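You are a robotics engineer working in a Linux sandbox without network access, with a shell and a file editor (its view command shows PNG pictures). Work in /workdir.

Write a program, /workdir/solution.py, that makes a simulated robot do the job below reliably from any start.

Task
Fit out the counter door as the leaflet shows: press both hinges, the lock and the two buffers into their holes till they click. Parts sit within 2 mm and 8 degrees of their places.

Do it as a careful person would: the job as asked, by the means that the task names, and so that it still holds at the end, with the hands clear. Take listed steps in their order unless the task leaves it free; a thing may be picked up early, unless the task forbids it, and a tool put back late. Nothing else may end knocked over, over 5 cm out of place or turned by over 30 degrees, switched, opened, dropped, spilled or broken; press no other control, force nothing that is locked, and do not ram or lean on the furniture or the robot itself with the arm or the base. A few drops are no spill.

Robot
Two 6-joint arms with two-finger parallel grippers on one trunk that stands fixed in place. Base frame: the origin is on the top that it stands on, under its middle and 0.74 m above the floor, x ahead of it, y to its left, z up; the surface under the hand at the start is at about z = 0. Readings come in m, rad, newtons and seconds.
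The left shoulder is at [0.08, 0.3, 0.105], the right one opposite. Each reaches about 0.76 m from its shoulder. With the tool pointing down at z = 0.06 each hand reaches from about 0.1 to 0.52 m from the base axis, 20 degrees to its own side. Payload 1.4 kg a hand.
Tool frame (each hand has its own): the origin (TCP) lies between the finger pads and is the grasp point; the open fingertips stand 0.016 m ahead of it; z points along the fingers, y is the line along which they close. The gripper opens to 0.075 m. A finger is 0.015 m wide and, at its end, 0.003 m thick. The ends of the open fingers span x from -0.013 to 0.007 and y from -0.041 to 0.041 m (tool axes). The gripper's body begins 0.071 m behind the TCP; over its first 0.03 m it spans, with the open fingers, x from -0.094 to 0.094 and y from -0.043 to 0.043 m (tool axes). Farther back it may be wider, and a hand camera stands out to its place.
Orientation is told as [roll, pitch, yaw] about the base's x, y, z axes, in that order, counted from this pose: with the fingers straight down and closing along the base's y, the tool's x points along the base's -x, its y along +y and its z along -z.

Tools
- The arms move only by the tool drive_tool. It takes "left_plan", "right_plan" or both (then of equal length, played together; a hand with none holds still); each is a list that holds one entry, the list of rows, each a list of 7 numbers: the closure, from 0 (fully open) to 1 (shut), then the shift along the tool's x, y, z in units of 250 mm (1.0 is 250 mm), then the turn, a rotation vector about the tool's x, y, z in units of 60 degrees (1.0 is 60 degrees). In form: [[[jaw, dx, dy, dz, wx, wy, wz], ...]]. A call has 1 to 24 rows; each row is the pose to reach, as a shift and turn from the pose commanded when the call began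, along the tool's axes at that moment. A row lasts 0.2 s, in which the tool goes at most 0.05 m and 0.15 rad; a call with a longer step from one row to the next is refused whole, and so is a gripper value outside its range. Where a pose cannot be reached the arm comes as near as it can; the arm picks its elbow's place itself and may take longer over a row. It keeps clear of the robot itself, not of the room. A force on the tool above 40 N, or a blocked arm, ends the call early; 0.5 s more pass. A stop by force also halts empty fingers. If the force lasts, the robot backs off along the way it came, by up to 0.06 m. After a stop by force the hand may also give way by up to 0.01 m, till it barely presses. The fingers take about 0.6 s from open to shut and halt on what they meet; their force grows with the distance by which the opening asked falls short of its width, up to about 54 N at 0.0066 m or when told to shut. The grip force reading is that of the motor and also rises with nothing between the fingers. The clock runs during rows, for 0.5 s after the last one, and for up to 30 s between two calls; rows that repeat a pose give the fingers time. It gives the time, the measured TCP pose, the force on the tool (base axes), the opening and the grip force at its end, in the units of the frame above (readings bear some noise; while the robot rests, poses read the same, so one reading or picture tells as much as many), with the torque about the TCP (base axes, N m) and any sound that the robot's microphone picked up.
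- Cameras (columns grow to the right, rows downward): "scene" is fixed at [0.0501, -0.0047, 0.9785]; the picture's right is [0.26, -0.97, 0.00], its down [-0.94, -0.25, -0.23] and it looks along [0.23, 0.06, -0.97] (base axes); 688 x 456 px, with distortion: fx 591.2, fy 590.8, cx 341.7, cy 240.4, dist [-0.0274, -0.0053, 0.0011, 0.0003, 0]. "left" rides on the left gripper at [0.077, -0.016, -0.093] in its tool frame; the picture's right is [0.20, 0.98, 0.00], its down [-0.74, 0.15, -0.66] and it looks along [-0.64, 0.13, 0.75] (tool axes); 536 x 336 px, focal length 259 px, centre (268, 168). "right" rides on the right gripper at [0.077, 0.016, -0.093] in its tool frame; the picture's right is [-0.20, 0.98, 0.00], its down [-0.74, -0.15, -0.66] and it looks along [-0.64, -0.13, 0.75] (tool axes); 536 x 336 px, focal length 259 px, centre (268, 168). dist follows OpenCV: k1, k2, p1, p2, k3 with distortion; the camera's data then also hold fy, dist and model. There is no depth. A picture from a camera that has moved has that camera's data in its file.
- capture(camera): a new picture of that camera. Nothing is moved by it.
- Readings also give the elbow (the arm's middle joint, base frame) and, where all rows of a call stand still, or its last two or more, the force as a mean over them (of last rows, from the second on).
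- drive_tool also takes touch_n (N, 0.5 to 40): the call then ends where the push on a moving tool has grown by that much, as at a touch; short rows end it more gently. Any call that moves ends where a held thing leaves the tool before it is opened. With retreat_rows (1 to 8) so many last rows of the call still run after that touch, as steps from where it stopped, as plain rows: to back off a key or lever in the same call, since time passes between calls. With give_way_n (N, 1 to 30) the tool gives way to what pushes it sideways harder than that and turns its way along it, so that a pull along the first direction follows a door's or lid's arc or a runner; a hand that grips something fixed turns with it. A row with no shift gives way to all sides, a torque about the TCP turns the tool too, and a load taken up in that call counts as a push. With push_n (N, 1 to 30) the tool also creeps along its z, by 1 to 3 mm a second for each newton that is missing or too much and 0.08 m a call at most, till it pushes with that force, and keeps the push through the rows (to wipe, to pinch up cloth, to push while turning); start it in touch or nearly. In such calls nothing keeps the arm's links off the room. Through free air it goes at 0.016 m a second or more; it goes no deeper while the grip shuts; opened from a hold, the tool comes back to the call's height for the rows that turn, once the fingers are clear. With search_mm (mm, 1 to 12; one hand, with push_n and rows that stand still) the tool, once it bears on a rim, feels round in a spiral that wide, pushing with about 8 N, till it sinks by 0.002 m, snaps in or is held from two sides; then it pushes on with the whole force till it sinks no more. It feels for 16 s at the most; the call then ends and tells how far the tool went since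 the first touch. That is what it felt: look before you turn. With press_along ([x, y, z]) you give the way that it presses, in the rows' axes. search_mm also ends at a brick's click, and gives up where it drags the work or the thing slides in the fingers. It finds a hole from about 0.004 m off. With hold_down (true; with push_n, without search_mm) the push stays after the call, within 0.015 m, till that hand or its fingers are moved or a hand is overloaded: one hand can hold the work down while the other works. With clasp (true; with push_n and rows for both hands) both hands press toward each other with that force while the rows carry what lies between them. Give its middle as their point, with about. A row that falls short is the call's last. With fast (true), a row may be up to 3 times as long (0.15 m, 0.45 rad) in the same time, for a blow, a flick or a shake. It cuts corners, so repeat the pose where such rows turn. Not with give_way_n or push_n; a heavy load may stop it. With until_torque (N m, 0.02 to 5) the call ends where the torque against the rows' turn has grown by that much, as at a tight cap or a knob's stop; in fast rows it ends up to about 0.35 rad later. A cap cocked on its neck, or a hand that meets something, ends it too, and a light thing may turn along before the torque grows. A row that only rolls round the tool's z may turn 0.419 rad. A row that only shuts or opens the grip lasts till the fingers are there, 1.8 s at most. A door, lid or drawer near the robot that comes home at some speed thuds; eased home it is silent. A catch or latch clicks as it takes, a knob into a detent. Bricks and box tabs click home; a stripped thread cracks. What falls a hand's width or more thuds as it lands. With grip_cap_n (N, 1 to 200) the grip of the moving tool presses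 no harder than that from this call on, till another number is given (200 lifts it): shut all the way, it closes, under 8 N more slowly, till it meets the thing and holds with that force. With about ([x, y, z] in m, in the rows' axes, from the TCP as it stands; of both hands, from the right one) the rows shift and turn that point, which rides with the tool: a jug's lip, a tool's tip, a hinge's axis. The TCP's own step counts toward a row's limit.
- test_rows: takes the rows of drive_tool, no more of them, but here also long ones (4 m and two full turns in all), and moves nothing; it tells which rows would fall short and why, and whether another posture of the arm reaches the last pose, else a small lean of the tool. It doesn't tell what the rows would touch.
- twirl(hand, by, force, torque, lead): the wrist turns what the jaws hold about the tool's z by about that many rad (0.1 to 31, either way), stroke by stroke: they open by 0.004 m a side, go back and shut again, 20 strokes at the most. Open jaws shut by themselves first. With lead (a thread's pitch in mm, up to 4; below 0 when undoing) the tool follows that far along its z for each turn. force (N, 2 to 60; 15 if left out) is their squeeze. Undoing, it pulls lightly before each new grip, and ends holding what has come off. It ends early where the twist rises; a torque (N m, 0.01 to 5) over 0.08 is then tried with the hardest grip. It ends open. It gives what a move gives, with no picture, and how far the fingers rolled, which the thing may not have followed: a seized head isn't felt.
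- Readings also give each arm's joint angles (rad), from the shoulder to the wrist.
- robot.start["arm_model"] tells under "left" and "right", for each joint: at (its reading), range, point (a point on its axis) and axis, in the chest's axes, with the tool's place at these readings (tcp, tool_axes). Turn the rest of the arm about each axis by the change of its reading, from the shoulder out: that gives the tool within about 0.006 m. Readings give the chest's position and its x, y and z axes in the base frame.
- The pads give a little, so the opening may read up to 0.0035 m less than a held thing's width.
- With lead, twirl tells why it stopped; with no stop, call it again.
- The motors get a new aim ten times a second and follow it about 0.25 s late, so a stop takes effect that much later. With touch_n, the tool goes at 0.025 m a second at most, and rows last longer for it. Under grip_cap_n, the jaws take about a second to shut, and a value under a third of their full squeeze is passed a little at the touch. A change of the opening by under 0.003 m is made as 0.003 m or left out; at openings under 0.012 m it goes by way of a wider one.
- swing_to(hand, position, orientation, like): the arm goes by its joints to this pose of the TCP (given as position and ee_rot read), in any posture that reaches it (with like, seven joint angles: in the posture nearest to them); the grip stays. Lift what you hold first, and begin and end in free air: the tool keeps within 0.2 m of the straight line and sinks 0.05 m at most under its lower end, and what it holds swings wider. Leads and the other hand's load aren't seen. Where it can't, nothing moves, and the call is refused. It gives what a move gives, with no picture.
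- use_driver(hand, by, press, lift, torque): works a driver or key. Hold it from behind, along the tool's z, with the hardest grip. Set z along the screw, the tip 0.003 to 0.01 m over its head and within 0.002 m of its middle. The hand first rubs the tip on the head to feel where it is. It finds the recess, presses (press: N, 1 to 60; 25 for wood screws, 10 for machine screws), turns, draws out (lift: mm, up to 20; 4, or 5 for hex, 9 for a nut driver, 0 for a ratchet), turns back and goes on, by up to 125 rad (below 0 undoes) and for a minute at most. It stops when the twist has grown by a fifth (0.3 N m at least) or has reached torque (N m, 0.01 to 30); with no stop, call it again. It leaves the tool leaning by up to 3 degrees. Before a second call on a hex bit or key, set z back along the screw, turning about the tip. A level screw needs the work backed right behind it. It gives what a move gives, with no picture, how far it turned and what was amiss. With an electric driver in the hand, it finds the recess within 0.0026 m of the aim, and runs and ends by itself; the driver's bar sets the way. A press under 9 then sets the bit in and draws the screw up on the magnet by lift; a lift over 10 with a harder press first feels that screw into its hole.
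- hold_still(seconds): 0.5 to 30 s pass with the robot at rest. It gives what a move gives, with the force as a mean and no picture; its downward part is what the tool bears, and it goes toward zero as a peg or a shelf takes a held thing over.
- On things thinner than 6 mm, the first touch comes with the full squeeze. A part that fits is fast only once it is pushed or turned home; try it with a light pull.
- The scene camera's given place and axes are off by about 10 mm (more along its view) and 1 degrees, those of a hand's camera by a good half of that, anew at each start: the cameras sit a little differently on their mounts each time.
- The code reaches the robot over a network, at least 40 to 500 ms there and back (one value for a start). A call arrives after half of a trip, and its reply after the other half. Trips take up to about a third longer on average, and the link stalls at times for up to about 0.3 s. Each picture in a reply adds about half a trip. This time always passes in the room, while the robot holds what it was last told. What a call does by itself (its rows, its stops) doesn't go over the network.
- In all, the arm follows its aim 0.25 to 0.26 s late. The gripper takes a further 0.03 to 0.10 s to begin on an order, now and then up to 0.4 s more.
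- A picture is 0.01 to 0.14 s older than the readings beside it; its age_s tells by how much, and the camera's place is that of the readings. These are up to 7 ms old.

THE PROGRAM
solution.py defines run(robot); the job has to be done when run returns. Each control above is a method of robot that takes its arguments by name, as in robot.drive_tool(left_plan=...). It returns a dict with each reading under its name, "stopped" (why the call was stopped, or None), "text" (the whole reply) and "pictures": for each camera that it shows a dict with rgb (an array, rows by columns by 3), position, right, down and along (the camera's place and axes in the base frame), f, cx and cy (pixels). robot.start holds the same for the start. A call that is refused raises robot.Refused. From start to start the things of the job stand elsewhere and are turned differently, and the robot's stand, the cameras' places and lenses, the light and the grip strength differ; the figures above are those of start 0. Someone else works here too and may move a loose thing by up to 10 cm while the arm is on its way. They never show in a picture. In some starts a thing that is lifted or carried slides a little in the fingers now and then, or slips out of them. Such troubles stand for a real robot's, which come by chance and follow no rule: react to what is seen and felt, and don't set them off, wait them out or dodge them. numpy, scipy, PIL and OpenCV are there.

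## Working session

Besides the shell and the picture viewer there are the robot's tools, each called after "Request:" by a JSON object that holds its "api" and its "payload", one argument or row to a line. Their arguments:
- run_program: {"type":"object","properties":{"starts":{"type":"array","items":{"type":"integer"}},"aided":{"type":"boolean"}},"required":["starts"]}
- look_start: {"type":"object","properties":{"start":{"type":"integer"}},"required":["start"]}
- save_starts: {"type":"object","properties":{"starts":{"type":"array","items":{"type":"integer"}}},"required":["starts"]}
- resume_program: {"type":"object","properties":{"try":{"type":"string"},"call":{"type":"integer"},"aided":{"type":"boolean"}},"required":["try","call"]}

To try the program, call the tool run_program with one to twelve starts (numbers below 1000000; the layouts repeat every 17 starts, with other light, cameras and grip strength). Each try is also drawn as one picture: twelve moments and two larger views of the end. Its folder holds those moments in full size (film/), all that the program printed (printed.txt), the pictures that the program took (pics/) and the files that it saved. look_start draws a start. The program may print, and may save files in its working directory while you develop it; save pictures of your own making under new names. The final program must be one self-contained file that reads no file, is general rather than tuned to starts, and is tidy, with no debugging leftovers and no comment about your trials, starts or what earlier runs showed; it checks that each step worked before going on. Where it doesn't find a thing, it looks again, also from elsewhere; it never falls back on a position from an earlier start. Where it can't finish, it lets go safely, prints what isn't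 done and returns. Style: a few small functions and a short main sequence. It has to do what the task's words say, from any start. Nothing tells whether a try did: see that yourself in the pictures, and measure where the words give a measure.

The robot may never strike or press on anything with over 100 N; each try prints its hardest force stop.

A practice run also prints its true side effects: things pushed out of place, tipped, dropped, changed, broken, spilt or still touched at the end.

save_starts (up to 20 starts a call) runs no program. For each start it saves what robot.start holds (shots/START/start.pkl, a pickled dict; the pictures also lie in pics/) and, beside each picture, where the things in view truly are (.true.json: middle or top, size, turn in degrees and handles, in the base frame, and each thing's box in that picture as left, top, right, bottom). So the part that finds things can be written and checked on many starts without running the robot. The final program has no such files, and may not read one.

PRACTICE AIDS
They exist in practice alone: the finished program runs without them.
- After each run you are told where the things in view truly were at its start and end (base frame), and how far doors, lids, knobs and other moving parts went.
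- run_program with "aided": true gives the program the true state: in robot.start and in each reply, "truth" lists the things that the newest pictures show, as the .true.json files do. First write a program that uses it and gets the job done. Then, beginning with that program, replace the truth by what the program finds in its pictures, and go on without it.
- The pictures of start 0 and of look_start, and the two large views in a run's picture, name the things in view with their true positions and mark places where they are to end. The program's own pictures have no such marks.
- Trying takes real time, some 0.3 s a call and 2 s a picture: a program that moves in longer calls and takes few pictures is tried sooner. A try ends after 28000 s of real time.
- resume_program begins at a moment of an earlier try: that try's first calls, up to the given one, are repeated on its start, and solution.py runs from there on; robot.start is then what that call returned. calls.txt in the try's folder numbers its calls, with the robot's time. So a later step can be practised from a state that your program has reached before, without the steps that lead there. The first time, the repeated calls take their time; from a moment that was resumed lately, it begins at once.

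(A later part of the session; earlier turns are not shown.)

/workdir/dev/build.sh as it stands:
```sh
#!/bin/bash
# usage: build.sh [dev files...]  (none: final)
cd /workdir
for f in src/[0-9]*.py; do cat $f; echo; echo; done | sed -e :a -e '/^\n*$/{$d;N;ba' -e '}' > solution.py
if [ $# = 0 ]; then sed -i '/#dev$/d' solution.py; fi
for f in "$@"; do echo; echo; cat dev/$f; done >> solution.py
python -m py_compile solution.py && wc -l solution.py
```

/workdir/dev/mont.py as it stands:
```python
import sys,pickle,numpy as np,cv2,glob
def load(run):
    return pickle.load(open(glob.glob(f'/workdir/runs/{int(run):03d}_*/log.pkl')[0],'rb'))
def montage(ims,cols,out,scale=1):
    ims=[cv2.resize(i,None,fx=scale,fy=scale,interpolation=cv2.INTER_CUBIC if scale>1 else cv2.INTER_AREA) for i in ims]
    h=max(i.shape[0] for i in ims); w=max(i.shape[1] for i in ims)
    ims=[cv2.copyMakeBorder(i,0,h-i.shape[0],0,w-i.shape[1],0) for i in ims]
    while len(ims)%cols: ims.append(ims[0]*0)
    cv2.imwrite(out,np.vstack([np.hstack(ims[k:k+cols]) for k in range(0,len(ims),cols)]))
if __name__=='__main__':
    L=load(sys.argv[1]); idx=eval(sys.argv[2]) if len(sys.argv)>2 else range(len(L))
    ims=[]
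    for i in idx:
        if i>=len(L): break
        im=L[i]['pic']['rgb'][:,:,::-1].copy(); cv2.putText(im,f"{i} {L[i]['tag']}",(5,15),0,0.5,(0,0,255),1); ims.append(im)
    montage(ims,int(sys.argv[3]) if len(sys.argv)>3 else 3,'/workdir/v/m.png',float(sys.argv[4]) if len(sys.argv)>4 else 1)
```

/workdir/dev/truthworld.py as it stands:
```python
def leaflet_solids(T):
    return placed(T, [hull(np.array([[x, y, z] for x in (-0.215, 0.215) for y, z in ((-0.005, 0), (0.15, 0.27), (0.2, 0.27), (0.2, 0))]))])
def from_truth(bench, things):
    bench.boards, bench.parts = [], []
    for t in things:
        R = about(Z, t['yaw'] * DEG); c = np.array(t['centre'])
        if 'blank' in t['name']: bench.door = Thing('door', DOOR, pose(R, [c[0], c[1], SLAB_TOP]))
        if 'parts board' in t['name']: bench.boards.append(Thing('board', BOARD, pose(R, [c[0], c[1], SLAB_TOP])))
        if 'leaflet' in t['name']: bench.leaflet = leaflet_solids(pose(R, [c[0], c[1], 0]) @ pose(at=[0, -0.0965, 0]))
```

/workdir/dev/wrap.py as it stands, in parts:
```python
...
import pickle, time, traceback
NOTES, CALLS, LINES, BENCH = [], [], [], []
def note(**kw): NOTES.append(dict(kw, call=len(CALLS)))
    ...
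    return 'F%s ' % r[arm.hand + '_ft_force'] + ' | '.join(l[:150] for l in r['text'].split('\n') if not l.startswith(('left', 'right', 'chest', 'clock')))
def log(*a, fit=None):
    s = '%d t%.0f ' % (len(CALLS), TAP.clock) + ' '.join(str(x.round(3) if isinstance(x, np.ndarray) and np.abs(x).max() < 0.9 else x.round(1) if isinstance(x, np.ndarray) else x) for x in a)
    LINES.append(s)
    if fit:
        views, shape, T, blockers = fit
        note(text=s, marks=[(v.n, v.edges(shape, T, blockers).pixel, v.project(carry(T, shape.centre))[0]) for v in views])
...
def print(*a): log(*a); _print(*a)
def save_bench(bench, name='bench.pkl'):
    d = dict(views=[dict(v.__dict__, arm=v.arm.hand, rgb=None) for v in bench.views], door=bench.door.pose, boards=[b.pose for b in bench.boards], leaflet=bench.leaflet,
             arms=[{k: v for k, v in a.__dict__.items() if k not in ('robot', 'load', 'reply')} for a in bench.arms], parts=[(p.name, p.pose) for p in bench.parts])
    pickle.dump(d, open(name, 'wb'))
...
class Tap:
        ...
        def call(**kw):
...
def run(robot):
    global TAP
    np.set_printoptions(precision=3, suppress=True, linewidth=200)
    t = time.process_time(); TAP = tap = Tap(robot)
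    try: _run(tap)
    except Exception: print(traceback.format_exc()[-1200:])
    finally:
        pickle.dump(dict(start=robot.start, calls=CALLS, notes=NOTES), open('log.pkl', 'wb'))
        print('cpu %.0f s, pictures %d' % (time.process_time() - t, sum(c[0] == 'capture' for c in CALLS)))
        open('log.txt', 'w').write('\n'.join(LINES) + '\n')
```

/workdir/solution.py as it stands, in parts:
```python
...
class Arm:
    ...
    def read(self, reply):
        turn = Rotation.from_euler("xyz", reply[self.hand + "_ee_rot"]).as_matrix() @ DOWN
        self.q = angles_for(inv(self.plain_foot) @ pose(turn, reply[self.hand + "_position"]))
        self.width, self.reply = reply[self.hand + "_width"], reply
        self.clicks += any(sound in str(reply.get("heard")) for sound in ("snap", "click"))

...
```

```bash
cd /workdir; cat src/30_vision.py src/60_survey.py src/62_find.py src/65_survey.py
```

```text
# ---------------------------------------------------------------- fitting shapes to pictures

Edges = namedtuple("Edges", "at pixel normal tone length")
Matches = namedtuple("Matches", "at pixel normal weight")
BINS, CHANCE = 16, 0.3


class View:
    """A picture, the pose of its camera, and the solids that stood in the way of it."""

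    def __init__(self, picture, camera, blockers):
        self.rgb, self.camera, self.blockers = picture["rgb"], camera, blockers
        self.focal = np.array([picture["f"], picture.get("fy", picture["f"])])
        self.middle = np.array([picture["cx"], picture["cy"]]) - 0.5
        if "dist" in picture:
            lens = np.c_[np.r_[np.diag(self.focal), [[0, 0]]], np.r_[self.middle, 1]]
            self.rgb = cv2.undistort(self.rgb, lens, np.array(picture["dist"], float))
        self.size = np.array(self.rgb.shape[1::-1])

    @property
    def eye(self):
        return self.camera[:3, 3]

    def project(self, points, camera=None):
        camera = self.camera if camera is None else camera
        local = (points - camera[:3, 3]) @ camera[:3, :3]
        return local[..., :2] / np.maximum(local[..., 2:], 1e-3) * self.focal + self.middle

    def inside(self, pixels, border=0):
        return ((pixels >= border) & (pixels <= self.size - 1 - border)).all(-1)

    def sees(self, points, blockers=(), border=4):
        return self.inside(self.project(points), border) & ~crosses(self.blockers + list(blockers), points, self.eye)

    def edges(self, shape, T, blockers=()):
        """The shape's visible edge samples, as they would lie in the picture."""
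        eye = carry(inv(T), self.eye)[0]
        shown = shape.visible(eye)
        shown = shown[self.sees(carry(T, shape.at[shown]), blockers)]
        at = shape.at[shown]
        pixel, ahead, outside = (self.project(carry(T, at + 1e-4 * v))
                                 for v in (0, shape.way[shown], shape.out[shown]))
        normal = unit(ahead - pixel)[:, ::-1] * [1, -1]
        normal *= np.where(((outside - pixel) * normal).sum(1) < 0, -1, 1)[:, None]
        length = norm(np.cross(shape.way[shown], unit(at - eye)), axis=1).astype("f4")
        return Edges(at, pixel, normal, shape.tones[shown], length)

    @lru_cache(maxsize=16)
    def edge_maps(self, spread):
        """Per direction, how much each pixel is like an edge: first those that get darker, then any."""
        if spread:
            disc = cv2.getStructuringElement(cv2.MORPH_ELLIPSE, (2 * spread + 1,) * 2)
            return np.array([cv2.dilate(layer, disc) for layer in self.edge_maps(0)])
        image = cv2.GaussianBlur(self.rgb.astype("f4"), (0, 0), 0.8)
        scale = 8 * (cv2.GaussianBlur(image.mean(2), (0, 0), 1.5)[..., None] + 25)
        gx, gy = cv2.Sobel(image, -1, 1, 0) / scale, cv2.Sobel(image, -1, 0, 1) / scale
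        xx, xy, yy, dx, dy = (g @ np.full(3, 1 / 3, "f4") for g in (gx * gx, gx * gy, gy * gy, gx, gy))
        darker, lighter, either = [], [], []
        for c, s in zip(*(f(np.arange(BINS // 2, dtype="f4") * 2 * np.pi / BINS) for f in (np.cos, np.sin))):
            power = np.maximum(c * c * xx + 2 * c * s * xy + s * s * yy, 0)
            like = (255 * power / (power + 0.04 ** 2) * (power / (xx + yy + 1e-9)) ** 3).astype("u1")
            falls = c * dx + s * dy < 0
            darker.append(like * falls), lighter.append(like * ~falls), either.append(like)
        return np.array(darker + lighter + either)

    def likeness(self, edges, shifts, spread):
        """The summed edge likeness of the samples, for each of some shifts in pixels."""
        turn = np.arctan2(edges.normal[:, 1], edges.normal[:, 0]) + np.pi * (edges.tone < 0)
        way = np.rint(turn * BINS / (2 * np.pi)).astype(int) % BINS
        layer = np.where(edges.tone == 0, BINS + way % (BINS // 2), way)
        (width, height), maps = self.size, self.edge_maps(spread)
        index = layer * width * height + np.rint(edges.pixel).astype(int) @ [1, width]
        moved = index + (np.rint(shifts).astype(int) @ [1, width])[:, None]
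        return maps.take(moved, mode="clip") @ edges.length / 255

    def match(self, edges, reach):
        """For each edge sample, the likeliest edge of the picture along its normal."""
        steps = span(reach + 1, 0.5)
        grid = (edges.pixel[:, None] + edges.normal[:, None] * steps[:, None]).astype("f4")
        along = edges.normal[:, None, ::-1].astype("f4") * np.float32([0.7, -0.7])
        image = self.rgb.astype("f4")
        line = sum(cv2.remap(image, grid + k * along, None, cv2.INTER_CUBIC, borderMode=cv2.BORDER_REPLICATE)
                   for k in (-1, 0, 1)) / 3
        change, tone = line[:, 2:] - line[:, :-2], edges.tone[:, None]
        slope = np.where(tone == 0, norm(change, axis=2) / 3 ** 0.5, -tone * change.mean(2))
        before, here, after = slope[:, :-2], slope[:, 1:-1], slope[:, 2:]
        contrast = np.maximum(here, 0) / (line[:, 2:-2].mean(2) + 25)
        strength = contrast ** 2 / (contrast ** 2 + 0.08 ** 2) * (here >= before) * (here > after)
        pick = np.arange(len(grid)), (strength * np.exp(-(steps[2:-2] / reach) ** 2)).argmax(1)
        peak = np.clip(0.25 * (after - before) / np.maximum(2 * here - before - after, 1e-6), -0.25, 0.25)
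        offset = steps[2:-2][pick[1]] + peak[pick]
        return Matches(edges.at, edges.pixel + edges.normal * offset[:, None], edges.normal, strength[pick])

    def misses(self, matches, T, camera=None):
        return ((self.project(carry(T, matches.at), camera) - matches.pixel) * matches.normal).sum(1)


def agreement(views, shape, T, blockers=(), play=0.0):
    """How well, from 0 to 1, the pictures show the shape at this pose, give or take some pixels; and on how many samples."""
    total = count = 0
    for view in views:
        edges = view.edges(shape, T, blockers)
        if len(edges.at):
            matches = view.match(edges, 1.5 + play)
            miss = view.misses(matches, T) + lattice(span(play, 0.5), span(play, 0.5)) @ edges.normal.T
            total += (np.exp(-miss ** 2) @ (matches.weight * edges.length)).max()
            count += edges.length.sum()
    return total / (count + 8), count


def sweep(views, shape, poses, shifts, blockers=(), spread=1, keep=3):
    """Try each pose at each shift and give the few that match the pictures best."""
    found = []
    for T in poses:
        total, centre = np.zeros(len(shifts)), carry(T, shape.centre)
        for view in views:
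            edges = view.edges(shape, T, blockers)
            total += view.likeness(edges, view.project(centre + shifts) - view.project(centre), spread)
            total -= CHANCE * edges.length.sum()
        found.append((total.max(), pose(at=shifts[total.argmax()]) @ T))
    return [T for _, T in sorted(found, key=lambda f: -f[0])[:keep]]


def pull(view, matches, T, frame, reach):
    """Weighted linear equations for the twist of T, in a frame's axes, that puts its edges on their matches."""
    miss = view.misses(matches, T)
    slope = np.stack([view.misses(matches, pose(at=1e-5 * axis) @ T) - miss for axis in frame[:3, :3].T], 1) / 1e-5
    weight = np.sqrt(matches.weight) / (1 + (3 * miss / reach) ** 2) / reach
    return np.c_[np.cross(carry(inv(frame) @ T, matches.at), slope), slope, miss] * weight[:, None]


def refine(views, shape, T, doubt, blockers=(), frame=None, reaches=(3, 2, 1.5, 1.5), expected=None):
    """Pull a pose onto the pictures' edges; doubt is its spread (turn, shift) in a frame's axes."""
    frame = pose(at=carry(T, shape.centre)[0]) if frame is None else frame
    expected = T if expected is None else expected
    for reach in reaches:
        seen = [(view, view.edges(shape, T, blockers)) for view in views]
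        seen = [(view, view.match(edges, reach)) for view, edges in seen if len(edges.at)]
        for _ in range(3):
            prior = np.c_[np.eye(6), untwist(inv(frame) @ T @ inv(expected) @ frame)] / doubt[:, None]
            rows = np.vstack([prior] + [pull(view, matches, T, frame, reach) for view, matches in seen])
            T = frame @ twist(np.linalg.lstsq(rows[:, :6], -rows[:, 6], rcond=None)[0]) @ inv(frame) @ T
    return T


def best_fit(views, shape, families, shifts, doubt, blockers, spread=1, frame=None):
    """The agreement and the pose of the best fit near any of some families of poses, at any of the shifts."""
    reaches = (*range(2 * spread + 1, 2, -2), 2, 1.5, 1.5)
    fits = [refine(views, shape, T, doubt, blockers, frame, reaches)
            for poses in families for T in sweep(views, shape, poses, shifts, blockers, spread)]
    scores, counts = np.array([agreement(views, shape, T, blockers, 2.0 * (len(views) > 1)) for T in fits]).T
    best = ((scores - CHANCE) * counts).argmax()
    return scores[best], fits[best]


def spread_of(turn, shift):
    return np.r_[np.broadcast_to(turn, 3) * DEG, np.broadcast_to(shift, 3) * MM]


# ---------------------------------------------------------------- the survey: slabs, leaflet and the arms' own errors

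Sighting = namedtuple("Sighting", "view slab relative firmness")
FLAT = spread_of([0.01, 0.01, 10], [30, 30, 0.01])


def spun(T, angles):
    """The pose turned about the upright through its origin."""
    return pose(about(Z, angles) @ T[:3, :3], T[:3, 3])


def flat_shifts(reach, step):
    return lattice(span(reach, step), span(reach, step), [0])


def register(view, slab, reach, flips=(0,)):
    """Where a slab seems to lie in one view whose camera is only roughly known, and how well it fits."""
    turns = lattice(np.array(flips), span(9 * DEG, 3 * DEG)).sum(1)
    rough = sweep([view], slab.shape, spun(slab.pose, turns), flat_shifts(reach, 4 * MM), spread=4, keep=3)
    fits = [refine([view], slab.shape, T, spread_of(4, 20), reaches=(9, 6, 4, 3, 2, 1.5)) for T in rough]
    return max(((agreement([view], slab.shape, T)[0], T) for T in fits), key=lambda fit: fit[0])


def sighting(view, slab, T, blockers=()):
    """A slab's fitted pose as seen from the camera, with how firmly the picture fixes each part of it."""
    rows = pull(view, view.match(view.edges(slab.shape, T, blockers), 1.5), T, T, 1.5)[:, :6]
    return Sighting(view, slab, inv(view.camera) @ T, np.linalg.qr(rows, mode="r") * np.sqrt(200 / (len(rows) + 60)))


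def adjust(bench, sightings):
    """Find the arms' errors and the slabs' places that best explain the sightings."""
    slabs, were = bench.slabs, np.array([slab.pose for slab in bench.slabs])
    groups = [(arm, [s for s in sightings if s.view.arm is arm]) for arm in bench.arms]
    groups = [(arm, *map(np.array, zip(*[(s.view.q, s.view.aim, s.relative, s.firmness, slabs.index(s.slab))
                                         for s in own]))) for arm, own in groups if own]

    def misses(x):
        out, places = [x], were @ twist(FLAT * np.pad(x[50:].reshape(-1, 3), ((0, 0), (2, 1))))
        for arm, errors in zip(bench.arms, x[:50].reshape(2, 25)):
            arm.set_errors(errors)
        for slab, T in zip(slabs, places):
            slab.pose = T
        for arm, q, aim, relative, firmness, which in groups:
            miss = (firmness @ untwist(inv(arm.tool(q, aim) @ arm.mount @ relative) @ places[which])[..., None])[..., 0]
            size = norm(miss, axis=1, keepdims=True) / 3 + 1e-9
            out.append((miss * np.sqrt(np.log1p(size ** 2)) / size).ravel())
        return np.concatenate(out)

    x = np.r_[np.ravel([arm.errors for arm in bench.arms]), np.zeros(3 * len(slabs))]
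    misses(least_squares(misses, x, max_nfev=25).x)
    for view in bench.views:
        view.camera = view.arm.tool(view.q, view.aim) @ view.arm.mount
# ---------------------------------------------------------------- finding things by their colours

CELL = 4 * MM
ROWS, COLUMNS = np.arange(-0.06, 0.76, CELL), span(0.6, CELL)
CELLS = lattice(ROWS, COLUMNS, [0])
TO_HUES = np.array([[1 / 3, 1, 1], [1 / 3, 0, -1], [1 / 3, -1, 0]])
HUES = {"table": [0, 0, 0], "door": [0.6, 0.32, 0.16], "board": [0.27, 0.74, 0.33], "paper": [0.55, 0.14, 0.08]}


def hues(view, points, blockers=()):
    """Brightness, red over blue and red over green at some points, as logarithms; nan where they don't show."""
    out, shown = np.full((len(points), 3), np.nan), np.flatnonzero(view.inside(view.project(points), 4))
    shown = shown[view.sees(points[shown], blockers)]
    column, row = np.rint(view.project(points[shown])).astype(int).T
    out[shown] = np.log(cv2.GaussianBlur(view.rgb, (0, 0), 1)[row, column] + 8.0) @ TO_HUES
    return out


def table_hue(colours):
    """The table has the coolest colours near the robot."""
    sample = colours[np.isfinite(colours[:, 0]) & (np.abs(CELLS[:, :2] - [0.3, 0]) < [0.3, 0.5]).all(1)]
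    return np.median(sample[sample[:, 1] <= np.percentile(sample[:, 1], 20)], 0) if len(sample) > 300 else np.nan


def material_maps(views):
    """For each material, how surely each cell of the bench shows it."""
    votes, count = np.zeros((len(CELLS), len(HUES))), np.full(len(CELLS), 0.3)
    for view in views:
        colours = hues(view, CELLS + 12 * MM * Z)
        colours -= table_hue(colours)
        seen = np.isfinite(colours[:, 0])
        like = np.exp(-(((colours[seen, None] - list(HUES.values())) / [0.35, 0.16, 0.1]) ** 2).sum(2))
        votes[seen] += like / (like.sum(1, keepdims=True) + 0.03)
        count[seen] += 1
    maps = (votes + 0.06) / count[:, None]
    return dict(zip(HUES, maps.T.reshape(len(HUES), len(ROWS), -1).astype("f4")))


def ramp(value, low, high):
    return np.clip((value - low) / (high - low), 0, 1)


def part_maps(bench, views):
    """For steel, brass and black rubber, how much the views agree that there is some just above each cell."""
    slabs = [box for slab in bench.slabs for box in slab.boxes()]
    points = CELLS + np.outer(bench.ground(CELLS) + 6 * MM, Z)
    votes, count = np.zeros((len(CELLS), 3)), np.full(len(CELLS), 0.25)
    for view in views:
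        colours = hues(view, points, slabs + bench.leaflet)
        colours -= table_hue(colours)
        seen = np.flatnonzero(np.isfinite(colours[:, 0]))
        (bright, warm, red), sight = colours[seen].T, points[seen] - view.eye
        on_wood = crosses(placed(np.eye(4), slabs, -3 * MM), points[seen], view.eye - sight / sight[:, 2:] * view.eye[2])
        steel = ramp(warm, 0.24, 0.12) * np.maximum(ramp(bright, 0.12, 0.35), on_wood * ramp(bright, -0.7, -0.3))
        weight = -unit(sight)[:, 2] / (1 + (norm(sight, axis=1) / 0.4) ** 4)
        votes[seen] += np.c_[steel, ramp(warm - 2.6 * red, 0.05, 0.25), ramp(bright, -0.35, -0.7)] * weight[:, None]
        count[seen] += weight
    return (votes / count[:, None]).T.reshape(3, len(ROWS), -1)


def find_oblongs(inside, around, size, rim, yaws, count):
    """Poses of the oblongs that the one map fills best while the other map fills a rim (x, front, back) round them."""
    half = np.array(size) / 2
    reach = span(norm(half) + max(rim), CELL)
    scores = []
    for yaw in yaws:
        x, y, _ = (lattice(reach, reach, [0]) @ about(Z, yaw)).T.reshape(3, len(reach), -1)
        core = (np.abs(x) < half[0]) & (np.abs(y) < half[1])
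        ring = (np.abs(x) < half[0] + rim[0]) & (y > -half[1] - rim[1]) & (y < half[1] + rim[2]) & ~core
        filled, rimmed = (cv2.filter2D(image, -1, mask / mask.sum(), borderType=cv2.BORDER_CONSTANT)
                          for image, mask in ((inside, core), (around, ring)))
        scores.append((filled * rimmed).ravel())
    best, turn, found = np.max(scores, 0), np.argmax(scores, 0), []
    for _ in range(count):
        cell = best.argmax()
        found.append((best[cell], pose(about(Z, yaws[turn[cell]]), CELLS[cell])))
        best = best * (norm(CELLS - CELLS[cell], axis=1) > min(size))
    return found


def leaflet_solid(foot, margin):
    """The leaflet on its stand, from the middle of its lower edge."""
    side = ((-0.003, 0), (0.15, 0.265), (0.195, 0.265), (0.195, 0))
    return placed(foot, [hull(np.array([[x, y, z] for x in (-0.21, 0.21) for y, z in side]))], margin)


def find_leaflet(maps):
    score, T = find_oblongs(maps["paper"], maps["table"], (0.43, 0.04), (0.03, 0.02, 0),
                            span(80 * DEG, 2 * DEG) - 90 * DEG, 1)[0]
    return score, T @ pose(at=-0.02 * Y)
def workspace(arm):
    return lattice(np.arange(0.1, 0.5, 0.04), arm.side * np.arange(-0.08, 0.4, 0.04), [0.02])


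def round_about(T, reach_x, reach_y):
    return carry(T, lattice(span(reach_x, reach_x / 5), span(reach_y, reach_y / 6), [0])) * [1, 1, 0] + 0.02 * Z


def find_door(bench):
    """Find the door by its colour, then fit it in views from all round, which calibrates the arms."""
    scene = bench.overview()
    for _ in range(3):
        for arm in bench.arms:
            bench.scan(arm, workspace(arm), 3, 0.3, 0.42)
        wood = material_maps([scene] + bench.views)["door"]
        score, T = find_oblongs(wood, 1 - wood, (0.32, 0.2), (0.02,) * 3, np.arange(0, 180, 4) * DEG, 1)[0]
        if score < 0.35:
            continue
        bench.door = door = Thing("door", DOOR, raised(T, SLAB_TOP))
        views = []
        for arm in bench.arms[::-1]:
            bench.park(bench.other(arm))
            q = bench.outlooks(arm, door.pose[:3, 3], 0.22, 0.36, 45)
            views += [bench.look_from(arm, goal) for goal in varied(q, 6, arm.q, q * [1, 1, 1, 1, 1, 0.5])]
        fits = [(view, *register(view, door, 0.05, (0, np.pi))) for view in views]
        if sum(score * (T[:3, 0] @ door.pose[:3, 0]) for _, score, T in fits) < 0:
            door.pose = spun(door.pose, np.pi)
        seen = [sighting(view, door, T) for view, score, T in fits if score > 0.5 and T[:3, 0] @ door.pose[:3, 0] > 0]
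        if all(sum(s.view.arm is arm for s in seen) >= 3 for arm in bench.arms):
            return adjust(bench, seen)
    raise Lost("the door was not found")


def find_boards(bench):
    """Find the leaflet and the parts boards, and look all round the boards."""
    maps = material_maps(bench.views)
    score, foot = find_leaflet(maps)
    if score > 0.35:
        bench.leaflet = leaflet_solid(foot, 0.012)
    rough = find_oblongs(maps["board"] ** 2, np.sqrt(maps["table"] + maps["door"]), (0.125, 0.18), (0.025,) * 3,
                         np.arange(0, 180, 5) * DEG, 2)
    bench.boards = [Thing("board", BOARD, raised(T, SLAB_TOP)) for _, T in rough]
    for board in bench.boards:
        bench.scan(bench.nearest_arm(board.centre), round_about(board.pose, 0.13, 0.16), 4, 0.22, 0.33)
        board.pose = best_fit(bench.views, BOARD, [spun(board.pose, span(12 * DEG, 3 * DEG))],
                              flat_shifts(0.036, 3 * MM), FLAT, (), 4)[1]
    recalibrate(bench)
    bench.boards = [board for board in bench.boards if agreement(bench.views, BOARD, board.pose, play=2)[0] > 0.4]


def recalibrate(bench):
    for reaches in ((10, 6, 4, 2, 1.5), (4, 2, 1.5)):
        fits = [(view, slab, refine([view], slab.shape, slab.pose, spread_of(2, 8), reaches=reaches))
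                for view, slab in product(bench.views, bench.slabs)]
        adjust(bench, [sighting(view, slab, T) for view, slab, T in fits
                       if (np.array(agreement([view], slab.shape, T)) > [0.5, 40]).all()])


def survey(bench):
    """Look the bench over from scratch; only the parts that are home in the door stay known."""
    bench.views, bench.boards, bench.headroom = [], [], KINDS[0].headroom
    bench.parts = [part for part in bench.parts if part.home]
    for arm in bench.arms:
        arm.sync()
        arm.follow([np.r_[arm.q[0], -0.45, 1.15, 1.35, 0, 0]])
    bench.leaflet = [solid for bearing in span(60 * DEG, 20 * DEG)
                     for solid in leaflet_solid(pose(about(Z, bearing - 90 * DEG)) @ pose(at=0.39 * Y), 0)]
    for arm in bench.arms:
        bench.park(arm)
    find_door(bench)
    find_boards(bench)
    for part in bench.parts:
        part.pose = bench.door.pose @ part.spot
```

```bash
cd /workdir; cat dev/t32.py dev/t33.py dev/lib.py; ls runs | tail -8; ls shots
```

```text
from lib import *
def truth_bench(st):
    tr=[]
    for s in (st,st+17):
        for f in glob.glob(f'/workdir/shots/{s}/pics/*.true.json'):
            t=json.load(open(f)); t=t if isinstance(t,list) else t['things']
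            for x in t:
                if not any(x['name']==y['name'] and norm(np.subtract(x['centre'],y['centre']))<.02 for y in tr): tr.append(x)
    r=Fake(); r.start=pickle.load(open(f'/workdir/shots/{st}/start.pkl','rb')); b=Bench(r); from_truth(b,tr); b.headroom=0
    for t in tr:
        for key,kind in zip(('concealed','brass','buffer'),KINDS):
            if key in t['name']:
                tilt=t['tilt']*(t['tilt']>10); tilt=-tilt if key=='concealed' and tilt<95 else tilt
                R=about(Z,t['yaw']*DEG)@about(X,tilt*DEG); T=pose(R,np.array(t['centre'])-R@kind.shape.centre)
                if tilt or t['foot_top_z'][0]<.0005: T=raised(T,-carry(T,kind.shape.corners)[:,2].min())
                b.parts.append(mkpart(kind.name,T))
    return b
tl=lambda T:np.arccos(np.clip(-T[2,2],-1,1))/DEG*np.sign(T[2,0])
if __name__=='__main__':
  print([len(k.grips.hold) for k in KINDS])
  for st in map(int,sys.argv[1:]):
    b=truth_bench(st)
    for kind in KINDS:
        for p in b.kin(kind):
            out=[]; t=time.time()
            for s in kind.spots:
                P=Plan(b,p,s)
                if np.isfinite(P.cost):
                    arm,hold,o=P.first_grip(); out.append('%.1f %s %.0f/%.0f o%.0f'%(P.cost,arm.hand[0],tl(p.pose@hold),tl(hold),o/MM))
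                else: out.append('INF %s %s'%(np.isfinite(P.picks).any(),np.isfinite(P.onward).any()))
            print(st,p.name,p.centre[:2],'t%.0f'%(np.arccos(p.pose[2,2])/DEG),' | '.join(out),'%.0fs'%(time.time()-t))
        b.parts=[p for p in b.parts if p.kind is not kind]+[mkpart(kind.name,b.door.pose@s) for s in kind.spots]
from t32 import *
for st,name,xy in ((0,'buffer',(.22,-.25)),(1,'lock',(.11,.01)),(1,'buffer',(.55,.35)),(3,'buffer',(.27,.32)),(12,'hinge',(.64,.27)),(12,'buffer',(.56,.34)),(12,'buffer',(.06,-.08)),(13,'buffer',(.22,.36)),(15,'buffer',(.29,-.44)),(16,'buffer',(.36,-.33))):
    b=truth_bench(st); p=min([p for p in b.parts if p.name==name],key=lambda p:norm(p.centre[:2]-xy)); kind=p.kind
    b.parts=[x for x in b.parts if KINDS.index(x.kind)>=KINDS.index(kind)]
    slabs=[s for t in b.slabs for s in t.boxes()]; c=p.centre*[1,1,0]+.009*Z
    print(st,name,p.centre,'to slab %.1f  part %.1f'%(distance(slabs,c[None])[0]/MM,distance(slabs,carry(p.pose,p.shape.corners)).min()/MM),'leaflet %.0f'%(distance(b.leaflet,c[None])[0]/MM))
    tools=(p.pose@kind.spins[:,None]@kind.grips.hold).reshape(-1,4,4); W=np.tile(kind.grips.width,len(kind.spins)); ok=(np.abs(tools[:,2,1])<.4)&(tools[:,2,2]<-.4); tools,W=tools[ok],W[ok]
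    for a in b.arms:
        q=a.solve(tools); fr=np.minimum(slack(q),slack(a.solve(raised(tools,HOVER)))+.03); k=fr>.06
        if not k.any(): continue
        G={n:b.room(a,q[k],S,W[k]+6*MM,False)/MM for n,S in (('table',[TABLE]),('slabs',slabs),('mast',MAST),('leaf',b.leaflet),('parts',[s for x in b.parts if x is not p for s in x.boxes()] or MAST))}
        m=np.min(list(G.values()),0); i=m.argmax(); print('    ',a.hand,k.sum(),'of',len(k),'tilt %.0f'%tl(tools[k][i]),W[k][i],{n:round(float(g[i]),1) for n,g in G.items()})
import glob,pickle,json,time,sys
for _f in sorted(glob.glob('/workdir/src/[0-9]*.py')):
    exec(compile(open(_f).read(),_f,'exec'))
from mont import load,montage
np.set_printoptions(precision=2,suppress=True,linewidth=200)
def draw(view,items,scale=3,centre=None,half=70,gamma=0.7):
    im=(255*(view.rgb[:,:,::-1]/255.)**gamma).astype('u1')
    o=np.zeros(2)
    if centre is not None:
        c=view.project(np.array(centre,float).reshape(1,3))[0].round().astype(int); o=c-half
        im=cv2.warpAffine(im,np.array([[1,0,-o[0]],[0,1,-o[1]]],float),(2*half,2*half))
    im=cv2.resize(im,None,fx=scale,fy=scale,interpolation=cv2.INTER_CUBIC)
    for k,(shape,T,bl) in enumerate(items):
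        for p in view.edges(shape,T,bl).pixel:
            cv2.circle(im,tuple((((p-o+.5)*scale-.5)*16).astype(int)),12,[(0,255,0),(0,0,255),(255,0,0),(255,0,255),(255,255,0)][k%5],-1,16,4)
    return im
def text(im,s): cv2.putText(im,s,(3,14),0,.5,(0,0,0),3); cv2.putText(im,s,(3,14),0,.5,(0,255,255),1); return im
exec(open('/workdir/dev/truthworld.py').read())
class Fake:
    class Refused(Exception): pass
def getlog(run,start=None):
    f=glob.glob(f'/workdir/runs/{int(run):03d}_start{"*" if start is None else start}/log.pkl')[0]
    L=pickle.load(open(f,'rb'))
    for c in L['calls']:
        for p in c[2].get('pictures',{}).values(): p['rgb']=cv2.imdecode(p['rgb'],1)
    return L
class Replay(Fake):
    def __init__(s,L): s.L=L; s.start=L['start']; s.n=0
    def __getattr__(s,name):
        def call(**kw):
            if s.n>=len(s.L['calls']): raise EOFError
            c=s.L['calls'][s.n]; s.n+=1
            assert c[0]==name,(s.n,c[0],name)
            if 'refused' in c[2]: raise s.Refused(c[2]['refused'])
            return c[2]
        return call
def views_of(L):
    """bench + all hand views of a log (uncalibrated)"""
    r=Replay(L); b=Bench(r); V=[]; b.scene=[]; last={}
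    for n,(name,kw,out) in enumerate(L['calls']):
        if name=='capture':
            if kw['camera']=='scene': r.n=n; b.scene.append(b.overview()); continue
            arm=b.arms[kw['camera']=='right']; r.n=n; v=b.snap(arm); v.n=n; v.q_read=getattr(arm,'q_read',arm.q); v.last=last.get(arm.hand); V.append(v)
        elif 'left_position' in out:
            for arm in b.arms:
                q=arm.q; arm.read(out); arm.q_read=arm.q
                if name=='swing_to' and kw['hand']==arm.hand: arm.aim=angles_for(inv(arm.plain_foot)@pose(Rotation.from_euler('xyz',kw['orientation']).as_matrix()@DOWN,kw['position']))
                if arm.hand+'_plan' in kw:
                    row=np.array(kw[arm.hand+'_plan'][0][-1]); arm.opening=OPEN*(1-row[0])
                    arm.aim=arm.q if out['stopped'] else angles_for(inv(arm.plain_foot)@arm.plain(arm.aim)@twist(np.r_[row[4:]*60*DEG,row[1:4]*.25]))
                if arm.hand+'_plan' in kw: last[arm.hand]=arm.q-q
    return b,V
def plot(series,title='',size=(300,260),line=False):
    im=np.full((size[1],size[0],3),255,'u1'); A=np.vstack([np.c_[x,y] for x,y in series]); lo,hi=A.min(0),A.max(0); hi=hi+1e-9
    f=lambda p:((p-lo)/(hi-lo)*[size[0]-40,-(size[1]-50)]+[20,size[1]-22]).astype(int)
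    o=f(np.zeros(2)); cv2.line(im,(int(np.clip(o[0],-9,9999)),0),(int(np.clip(o[0],-9,9999)),size[1]),(200,)*3); cv2.line(im,(0,int(np.clip(o[1],-9,9999))),(size[0],int(np.clip(o[1],-9,9999))),(200,)*3)
    for k,(x,y) in enumerate(series):
        c=[(0,0,255),(0,160,0),(255,0,0),(200,0,200),(0,160,200),(160,160,0)][k%6]; P=f(np.c_[x,y])
        for p in P: cv2.circle(im,tuple(map(int,p)),2,c,-1)
        if line: cv2.polylines(im,[P.astype('i4')],False,c)
    cv2.putText(im,title+' y %.2f..%.2f'%(lo[1],hi[1]),(3,12),0,.42,0); cv2.putText(im,'x %.2f..%.2f'%(lo[0],hi[0]),(3,size[1]-4),0,.42,0); cv2.rectangle(im,(0,0),(size[0]-1,size[1]-1),0)
    return im
def load_bench(run,start,n=None,pics=True):
    D=f'/workdir/runs/{int(run):03d}_start{start}'; L=pickle.load(open(D+'/log.pkl','rb'))
    ns=sorted(int(f.split('bench')[-1][:-4]) for f in glob.glob(D+'/bench*.pkl')); n=ns[0] if n is None else max(k for k in ns if k<=n)
    d=pickle.load(open(f'{D}/bench{n}.pkl','rb'))
    r=Fake(); r.start=L['start']; b=Bench(r); b.door=Thing('door',DOOR,d['door']); b.boards=[Thing('board',BOARD,T) for T in d['boards']]; b.leaflet=d['leaflet']; b.headroom=0.; b.L=L
    for a,e in zip(b.arms,d['arms']): a.__dict__.update(e)
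    for e in d['views'] if pics else ():
        v=View.__new__(View); v.__dict__.update(e,arm=b.arms[e['arm']=='right'],rgb=cv2.imdecode(list(L['calls'][e['n']][2]['pictures'].values())[0]['rgb'],1)); b.views.append(v)
    b.parts=[mkpart(*p) for p in d['parts']]
    return b
def view_at(b,n):
    C=b.L['calls']
    while C[n][0]!='capture': n-=1
    arm=b.arms[C[n][1]['camera']=='right']; k=n
    while 'left_position' not in C[k][2]: k-=1
    arm.read(C[k][2]); arm.aim=arm.q; p=list(C[n][2]['pictures'].values())[0]; p=dict(p,rgb=cv2.imdecode(p['rgb'],1))
    b.robot.capture=lambda camera:{'pictures':{camera:p}}
    v=b.snap(arm); v.n=n; return v
def mkpart(name,T,home=False,spot=None):
    p=Part([k for k in KINDS if k.name==name][0]); p.pose,p.home,p.spot=T,home,spot; return p
def log(*a,fit=None): pass
015_start22
015_start23
015_start24
015_start25
016_start18
016_start19
017_start0
017_start7
0
1
10
11
12
13
14
15
16
17
18
19
2
20
21
22
23
24
25
26
27
28
29
3
30
31
32
33
4
5
6
7
8
9
```

```bash
cd /workdir; python - <<'E'
s=open('dev/wrap.py').read()
s=s.replace("""def log(*a, fit=None):
    s = '%d t%.0f ' % (len(CALLS), TAP.clock) + ' '.join(str(x.round(3) if isinstance(x, np.ndarray) and np.abs(x).max() < 0.9 else x.round(1) if isinstance(x, np.ndarray) else x) for x in a)""",
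"""def _fmt(x):
    if isinstance(x, np.ndarray) and x.size: return str(x.round(3) if np.abs(x).max() < 0.9 else x.round(1))
    return str(x)
def log(*a, fit=None):
    s = '%d t%.0f ' % (len(CALLS), TAP.clock) + ' '.join(map(_fmt, a))""")
s=s.replace("parts=[(p.name, p.pose) for p in bench.parts])","parts=[(p.name, p.pose, p.home, p.spot) for p in bench.parts])")
s=s.replace("""        def call(**kw):
            try:""","""        def call(**kw):
            if len(CALLS) > LIMIT: raise SystemError('call limit')
            try:""")
s=s.replace("NOTES, CALLS, LINES, BENCH = [], [], [], []","NOTES, CALLS, LINES, BENCH, LIMIT = [], [], [], [], 1000")
s=s.replace("print(traceback.format_exc()[-1200:])","print(traceback.format_exc()[-(300 if len(CALLS) > LIMIT else 1200):])")
open('dev/wrap.py','w').write(s)
E
cat runs/017_start0/log.txt | tail -3; grep -c . runs/017_start0/log.txt; tail -2 runs/017_start0/printed.txt; ls runs/017_start0 | head -30; dev/build.sh wrap.py; python -m pyflakes solution.py 2>/dev/null | head
```

```text
1431 t3827 Not done: 1 of 1 lock(s)
1431 t3827 Not done: 2 of 2 buffer(s)
1431 t3827 cpu 492 s, pictures 369
478
Not done: 2 of 2 buffer(s)
cpu 492 s, pictures 369
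bench1007.pkl
bench1031.pkl
bench1069.pkl
bench109.pkl
bench1092.pkl
bench1117.pkl
bench1131.pkl
bench1170.pkl
bench1259.pkl
bench1275.pkl
bench128.pkl
bench1295.pkl
bench1316.pkl
bench1359.pkl
bench1382.pkl
bench1407.pkl
bench147.pkl
bench165.pkl
bench186.pkl
bench601.pkl
bench878.pkl
bench903.pkl
bench925.pkl
bench939.pkl
bench960.pkl
bench984.pkl
calls.txt
film
film.png
log.pkl
1698 solution.py
```

```bash
cd /workdir/dev; time python t32.py 0 2 12
```

```text
[183, 114, 34]
0 hinge [0.37 0.27] t0 2.4 l -15/-15 o32 | 2.5 l -15/-15 o32 0s
0 hinge [ 0.36 -0.26] t0 3.1 r -15/-15 o32 | 4.9 r -30/-30 o32 0s
0 lock [ 0.27 -0.23] t0 4.1 r 0/0 o53 0s
0 buffer [0.27 0.34] t90 10.0 l 38/-52 o30 | 9.3 l 38/-52 o30 0s
0 buffer [ 0.22 -0.25] t90 INF False True | INF False True 1s
2 hinge [0.39 0.27] t0 3.0 l -15/-15 o32 | 4.0 l -15/-15 o32 0s
2 hinge [ 0.33 -0.24] t0 4.1 r -30/-30 o32 | 2.8 r -15/-15 o32 0s
2 lock [ 0.32 -0.31] t0 4.7 r 0/0 o53 0s
2 buffer [ 0.39 -0.19] t90 18.9 r 0/-90 o30 | 18.9 r 0/-90 o30 1s
2 buffer [0.29 0.39] t90 17.0 l 0/-90 o30 | 17.7 l 0/-90 o30 1s
12 hinge [0.64 0.27] t106 INF False True | INF False True 1s
12 hinge [ 0.22 -0.19] t91 20.3 r 1/-90 o32 | 19.5 r 1/-90 o32 1s
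12 lock [ 0.14 -0.08] t0 4.3 l 0/0 o53 0s
12 buffer [0.56 0.34] t180 INF False True | INF False True 1s
12 buffer [ 0.06 -0.08] t180 INF False True | INF False True 1s
real	0m8.851s
user	0m15.304s
sys	0m0.549s
```

Request:
{"api": "run_program", "payload": {
  "starts": [2,7,4,6]
}}

```text
start 2: the program ran to its end; ended at 2605 s after 792 calls; force stops 0; side effects: none; picture: runs/018_start2/film.png
truly, at the start (base frame, m): counter door blank middle [0.28, 0.018, 0.009], turned -92.0 degrees; concealed hinge middle [0.388, 0.267, 0.046], turned -1.0 degrees; concealed hinge middle [0.328, -0.237, 0.046], turned 176.0 degrees; brass cupboard lock middle [0.321, -0.306, 0.016], turned 166.0 degrees; door buffer middle [0.393, -0.19, 0.008], turned 110.0 degrees; hinge parts board middle [0.348, 0.268, 0.009], turned -91.0 degrees; lock parts board middle [0.288, -0.234, 0.009], turned -94.0 degrees; counter door leaflet middle [0.569, -0.045, 0.133], turned -91.0 degrees
truly, at the end (base frame, m): counter door blank middle [0.29, 0.012, 0.009], turned -94.0 degrees; concealed hinge middle [0.376, 0.102, 0.046], turned -94.0 degrees; concealed hinge middle [0.362, -0.088, 0.046], turned -94.0 degrees; brass cupboard lock middle [0.214, 0.018, 0.016], turned -94.0 degrees; door buffer middle [0.219, 0.156, 0.019], turned 26.0 degrees; door buffer middle [0.198, -0.119, 0.019], turned 162.0 degrees; hinge parts board middle [0.348, 0.268, 0.009], turned -91.0 degrees
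Trying again: the fingers met something by the lock
Looking afresh: the door is not where it was
Looking afresh: the door is not where it was
Trying again: the fingers did not get round the buffer
Trying again: the fingers did not get round the buffer
REFUSED swing_to it found no way there; nothing moved
Trying again: the fingers did not get round the buffer
Trying again: the fingers met something by the buffer
cpu 361 s, pictures 235

start 7: the program ran to its end; ended at 1081 s after 373 calls; force stops 0; side effects: none; picture: runs/018_start7/film.png
truly, at the start (base frame, m): counter door blank middle [0.252, -0.05, 0.009], turned 89.0 degrees; concealed hinge middle [0.358, 0.219, 0.046], turned -11.0 degrees; concealed hinge middle [0.36, -0.305, 0.046], turned -180.0 degrees; brass cupboard lock middle [0.272, -0.282, 0.016], turned 0.0 degrees; door buffer middle [0.233, 0.338, 0.008], turned 1.0 degrees; door buffer middle [0.27, -0.34, 0.019], turned -90.0 degrees; lock parts board middle [0.32, -0.305, 0.009], turned -90.0 degrees; hinge parts board middle [0.319, 0.226, 0.009], turned -101.0 degrees; counter door leaflet middle [0.57, -0.048, 0.133], turned -93.0 degrees
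truly, at the end (base frame, m): counter door blank middle [0.252, -0.05, 0.009], turned 89.0 degrees; concealed hinge middle [0.175, 0.046, 0.046], turned 89.0 degrees; concealed hinge middle [0.171, -0.144, 0.046], turned 89.0 degrees; brass cupboard lock middle [0.328, -0.052, 0.016], turned 89.0 degrees; door buffer middle [0.331, -0.19, 0.019], turned 70.0 degrees; door buffer middle [0.336, 0.086, 0.019], turned 119.0 degrees
Trying again: the fingers met something by the lock
Trying again: the fingers did not get round the buffer
cpu 157 s, pictures 115

start 4: the program ran to its end; ended at 2896 s after 1001 calls; force stops 0; side effects: none; picture: runs/018_start4/film.png
truly, at the start (base frame, m): counter door blank middle [0.279, -0.088, 0.009], turned 12.0 degrees; concealed hinge middle [0.379, 0.228, 0.046], turned 6.0 degrees; concealed hinge middle [0.384, -0.357, 0.046], turned 161.0 degrees; brass cupboard lock middle [0.308, -0.308, 0.016], turned -19.0 degrees; door buffer middle [0.257, 0.321, 0.008], turned 164.0 degrees; door buffer middle [0.212, -0.274, 0.008], turned 72.0 degrees; lock parts board middle [0.346, -0.344, 0.009], turned -109.0 degrees; hinge parts board middle [0.339, 0.224, 0.009], turned -84.0 degrees; counter door leaflet middle [0.568, -0.027, 0.133], turned -90.0 degrees
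truly, at the end (base frame, m): counter door blank middle [0.281, -0.088, 0.009], turned 12.0 degrees; concealed hinge middle [0.358, 0.009, 0.046], turned 12.0 degrees; concealed hinge middle [0.172, -0.03, 0.046], turned 12.0 degrees; brass cupboard lock middle [0.297, -0.162, 0.016], turned 12.0 degrees; door buffer middle [0.463, -0.205, 0.008], turned -30.0 degrees; lock parts board middle [0.346, -0.344, 0.009], turned -109.0 degrees; counter door leaflet middle [0.568, -0.027, 0.133], turned -90.0 degrees
Looking afresh: the door is not where it was
Looking afresh: a buffer was not found
Looking afresh: a buffer was not found
, in call
    self.read(getattr(self.robot, tool)(**arguments))
              ~~~~~~~~~~~~~~~~~~~~~~~~~^^^^^^^^^^^^^
  File "solution.py", line 1678, in call
    if len(CALLS) > LIMIT: raise SystemError('call limit')
                           ^^^^^^^^^^^^^^^^^^^^^^^^^^^^^^^
SystemError: call limit

cpu 325 s, pictures 358

start 6: the program ran to its end; ended at 3103 s after 1001 calls; force stops 0; side effects: none; picture: runs/018_start6/film.png
truly, at the start (base frame, m): counter door blank middle [0.288, -0.05, 0.009], turned -94.0 degrees; concealed hinge middle [0.37, 0.206, 0.046], turned -3.0 degrees; concealed hinge middle [0.385, -0.307, 0.046], turned -178.0 degrees; brass cupboard lock middle [0.296, -0.287, 0.016], turned 2.0 degrees; door buffer middle [0.301, 0.301, 0.008], turned -75.0 degrees; door buffer middle [0.423, -0.383, 0.008], turned -70.0 degrees; lock parts board middle [0.345, -0.308, 0.009], turned -88.0 degrees; hinge parts board middle [0.33, 0.208, 0.009], turned -93.0 degrees; counter door leaflet middle [0.571, 0.032, 0.133], turned -91.0 degrees
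truly, at the end (base frame, m): counter door blank middle [0.316, -0.05, 0.009], turned -93.0 degrees; concealed hinge middle [0.399, 0.042, 0.046], turned -92.0 degrees; concealed hinge middle [0.391, -0.148, 0.046], turned -93.0 degrees; brass cupboard lock middle [0.24, -0.046, 0.016], turned -93.0 degrees; door buffer middle [0.189, 0.101, 0.01], turned -40.0 degrees; door buffer middle [0.21, -0.215, 0.008], turned -104.0 degrees; lock parts board middle [0.345, -0.308, 0.009], turned -88.0 degrees; counter door leaflet middle [0.571, 0.032, 0.133], turned -91.0 degrees; hinge parts board middle [0.33, 0.208, 0.009], turned -93.0 degrees
Trying again: the fingers did not get round the hinge
Trying again: the fingers did not get round the hinge
Trying again: the fingers met something by the hinge
Trying again: the fingers did not get round the lock
Trying again: the fingers did not get round the lock
Trying again: the fingers did not get round the lock
Trying again: the fingers did not get round the lock
Trying again: the fingers did not get round the lock
Trying again: the fingers did not get round the lock
Trying again: the fingers did not get round the lock
Trying again: the fingers did not get round the lock
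Trying again: the fingers did not get round the lock
Looking afresh: a lock would not go home
Looking afresh: the door is not where it was
Trying again: there is no good place for the buffer
Trying again: a pose was out of reach
Looking afresh: the door is not where it was
, in call
    self.read(getattr(self.robot, tool)(**arguments))
              ~~~~~~~~~~~~~~~~~~~~~~~~~^^^^^^^^^^^^^
  File "solution.py", line 1678, in call
    if len(CALLS) > LIMIT: raise SystemError('call limit')
                           ^^^^^^^^^^^^^^^^^^^^^^^^^^^^^^^
SystemError: call limit

cpu 415 s, pictures 297
```

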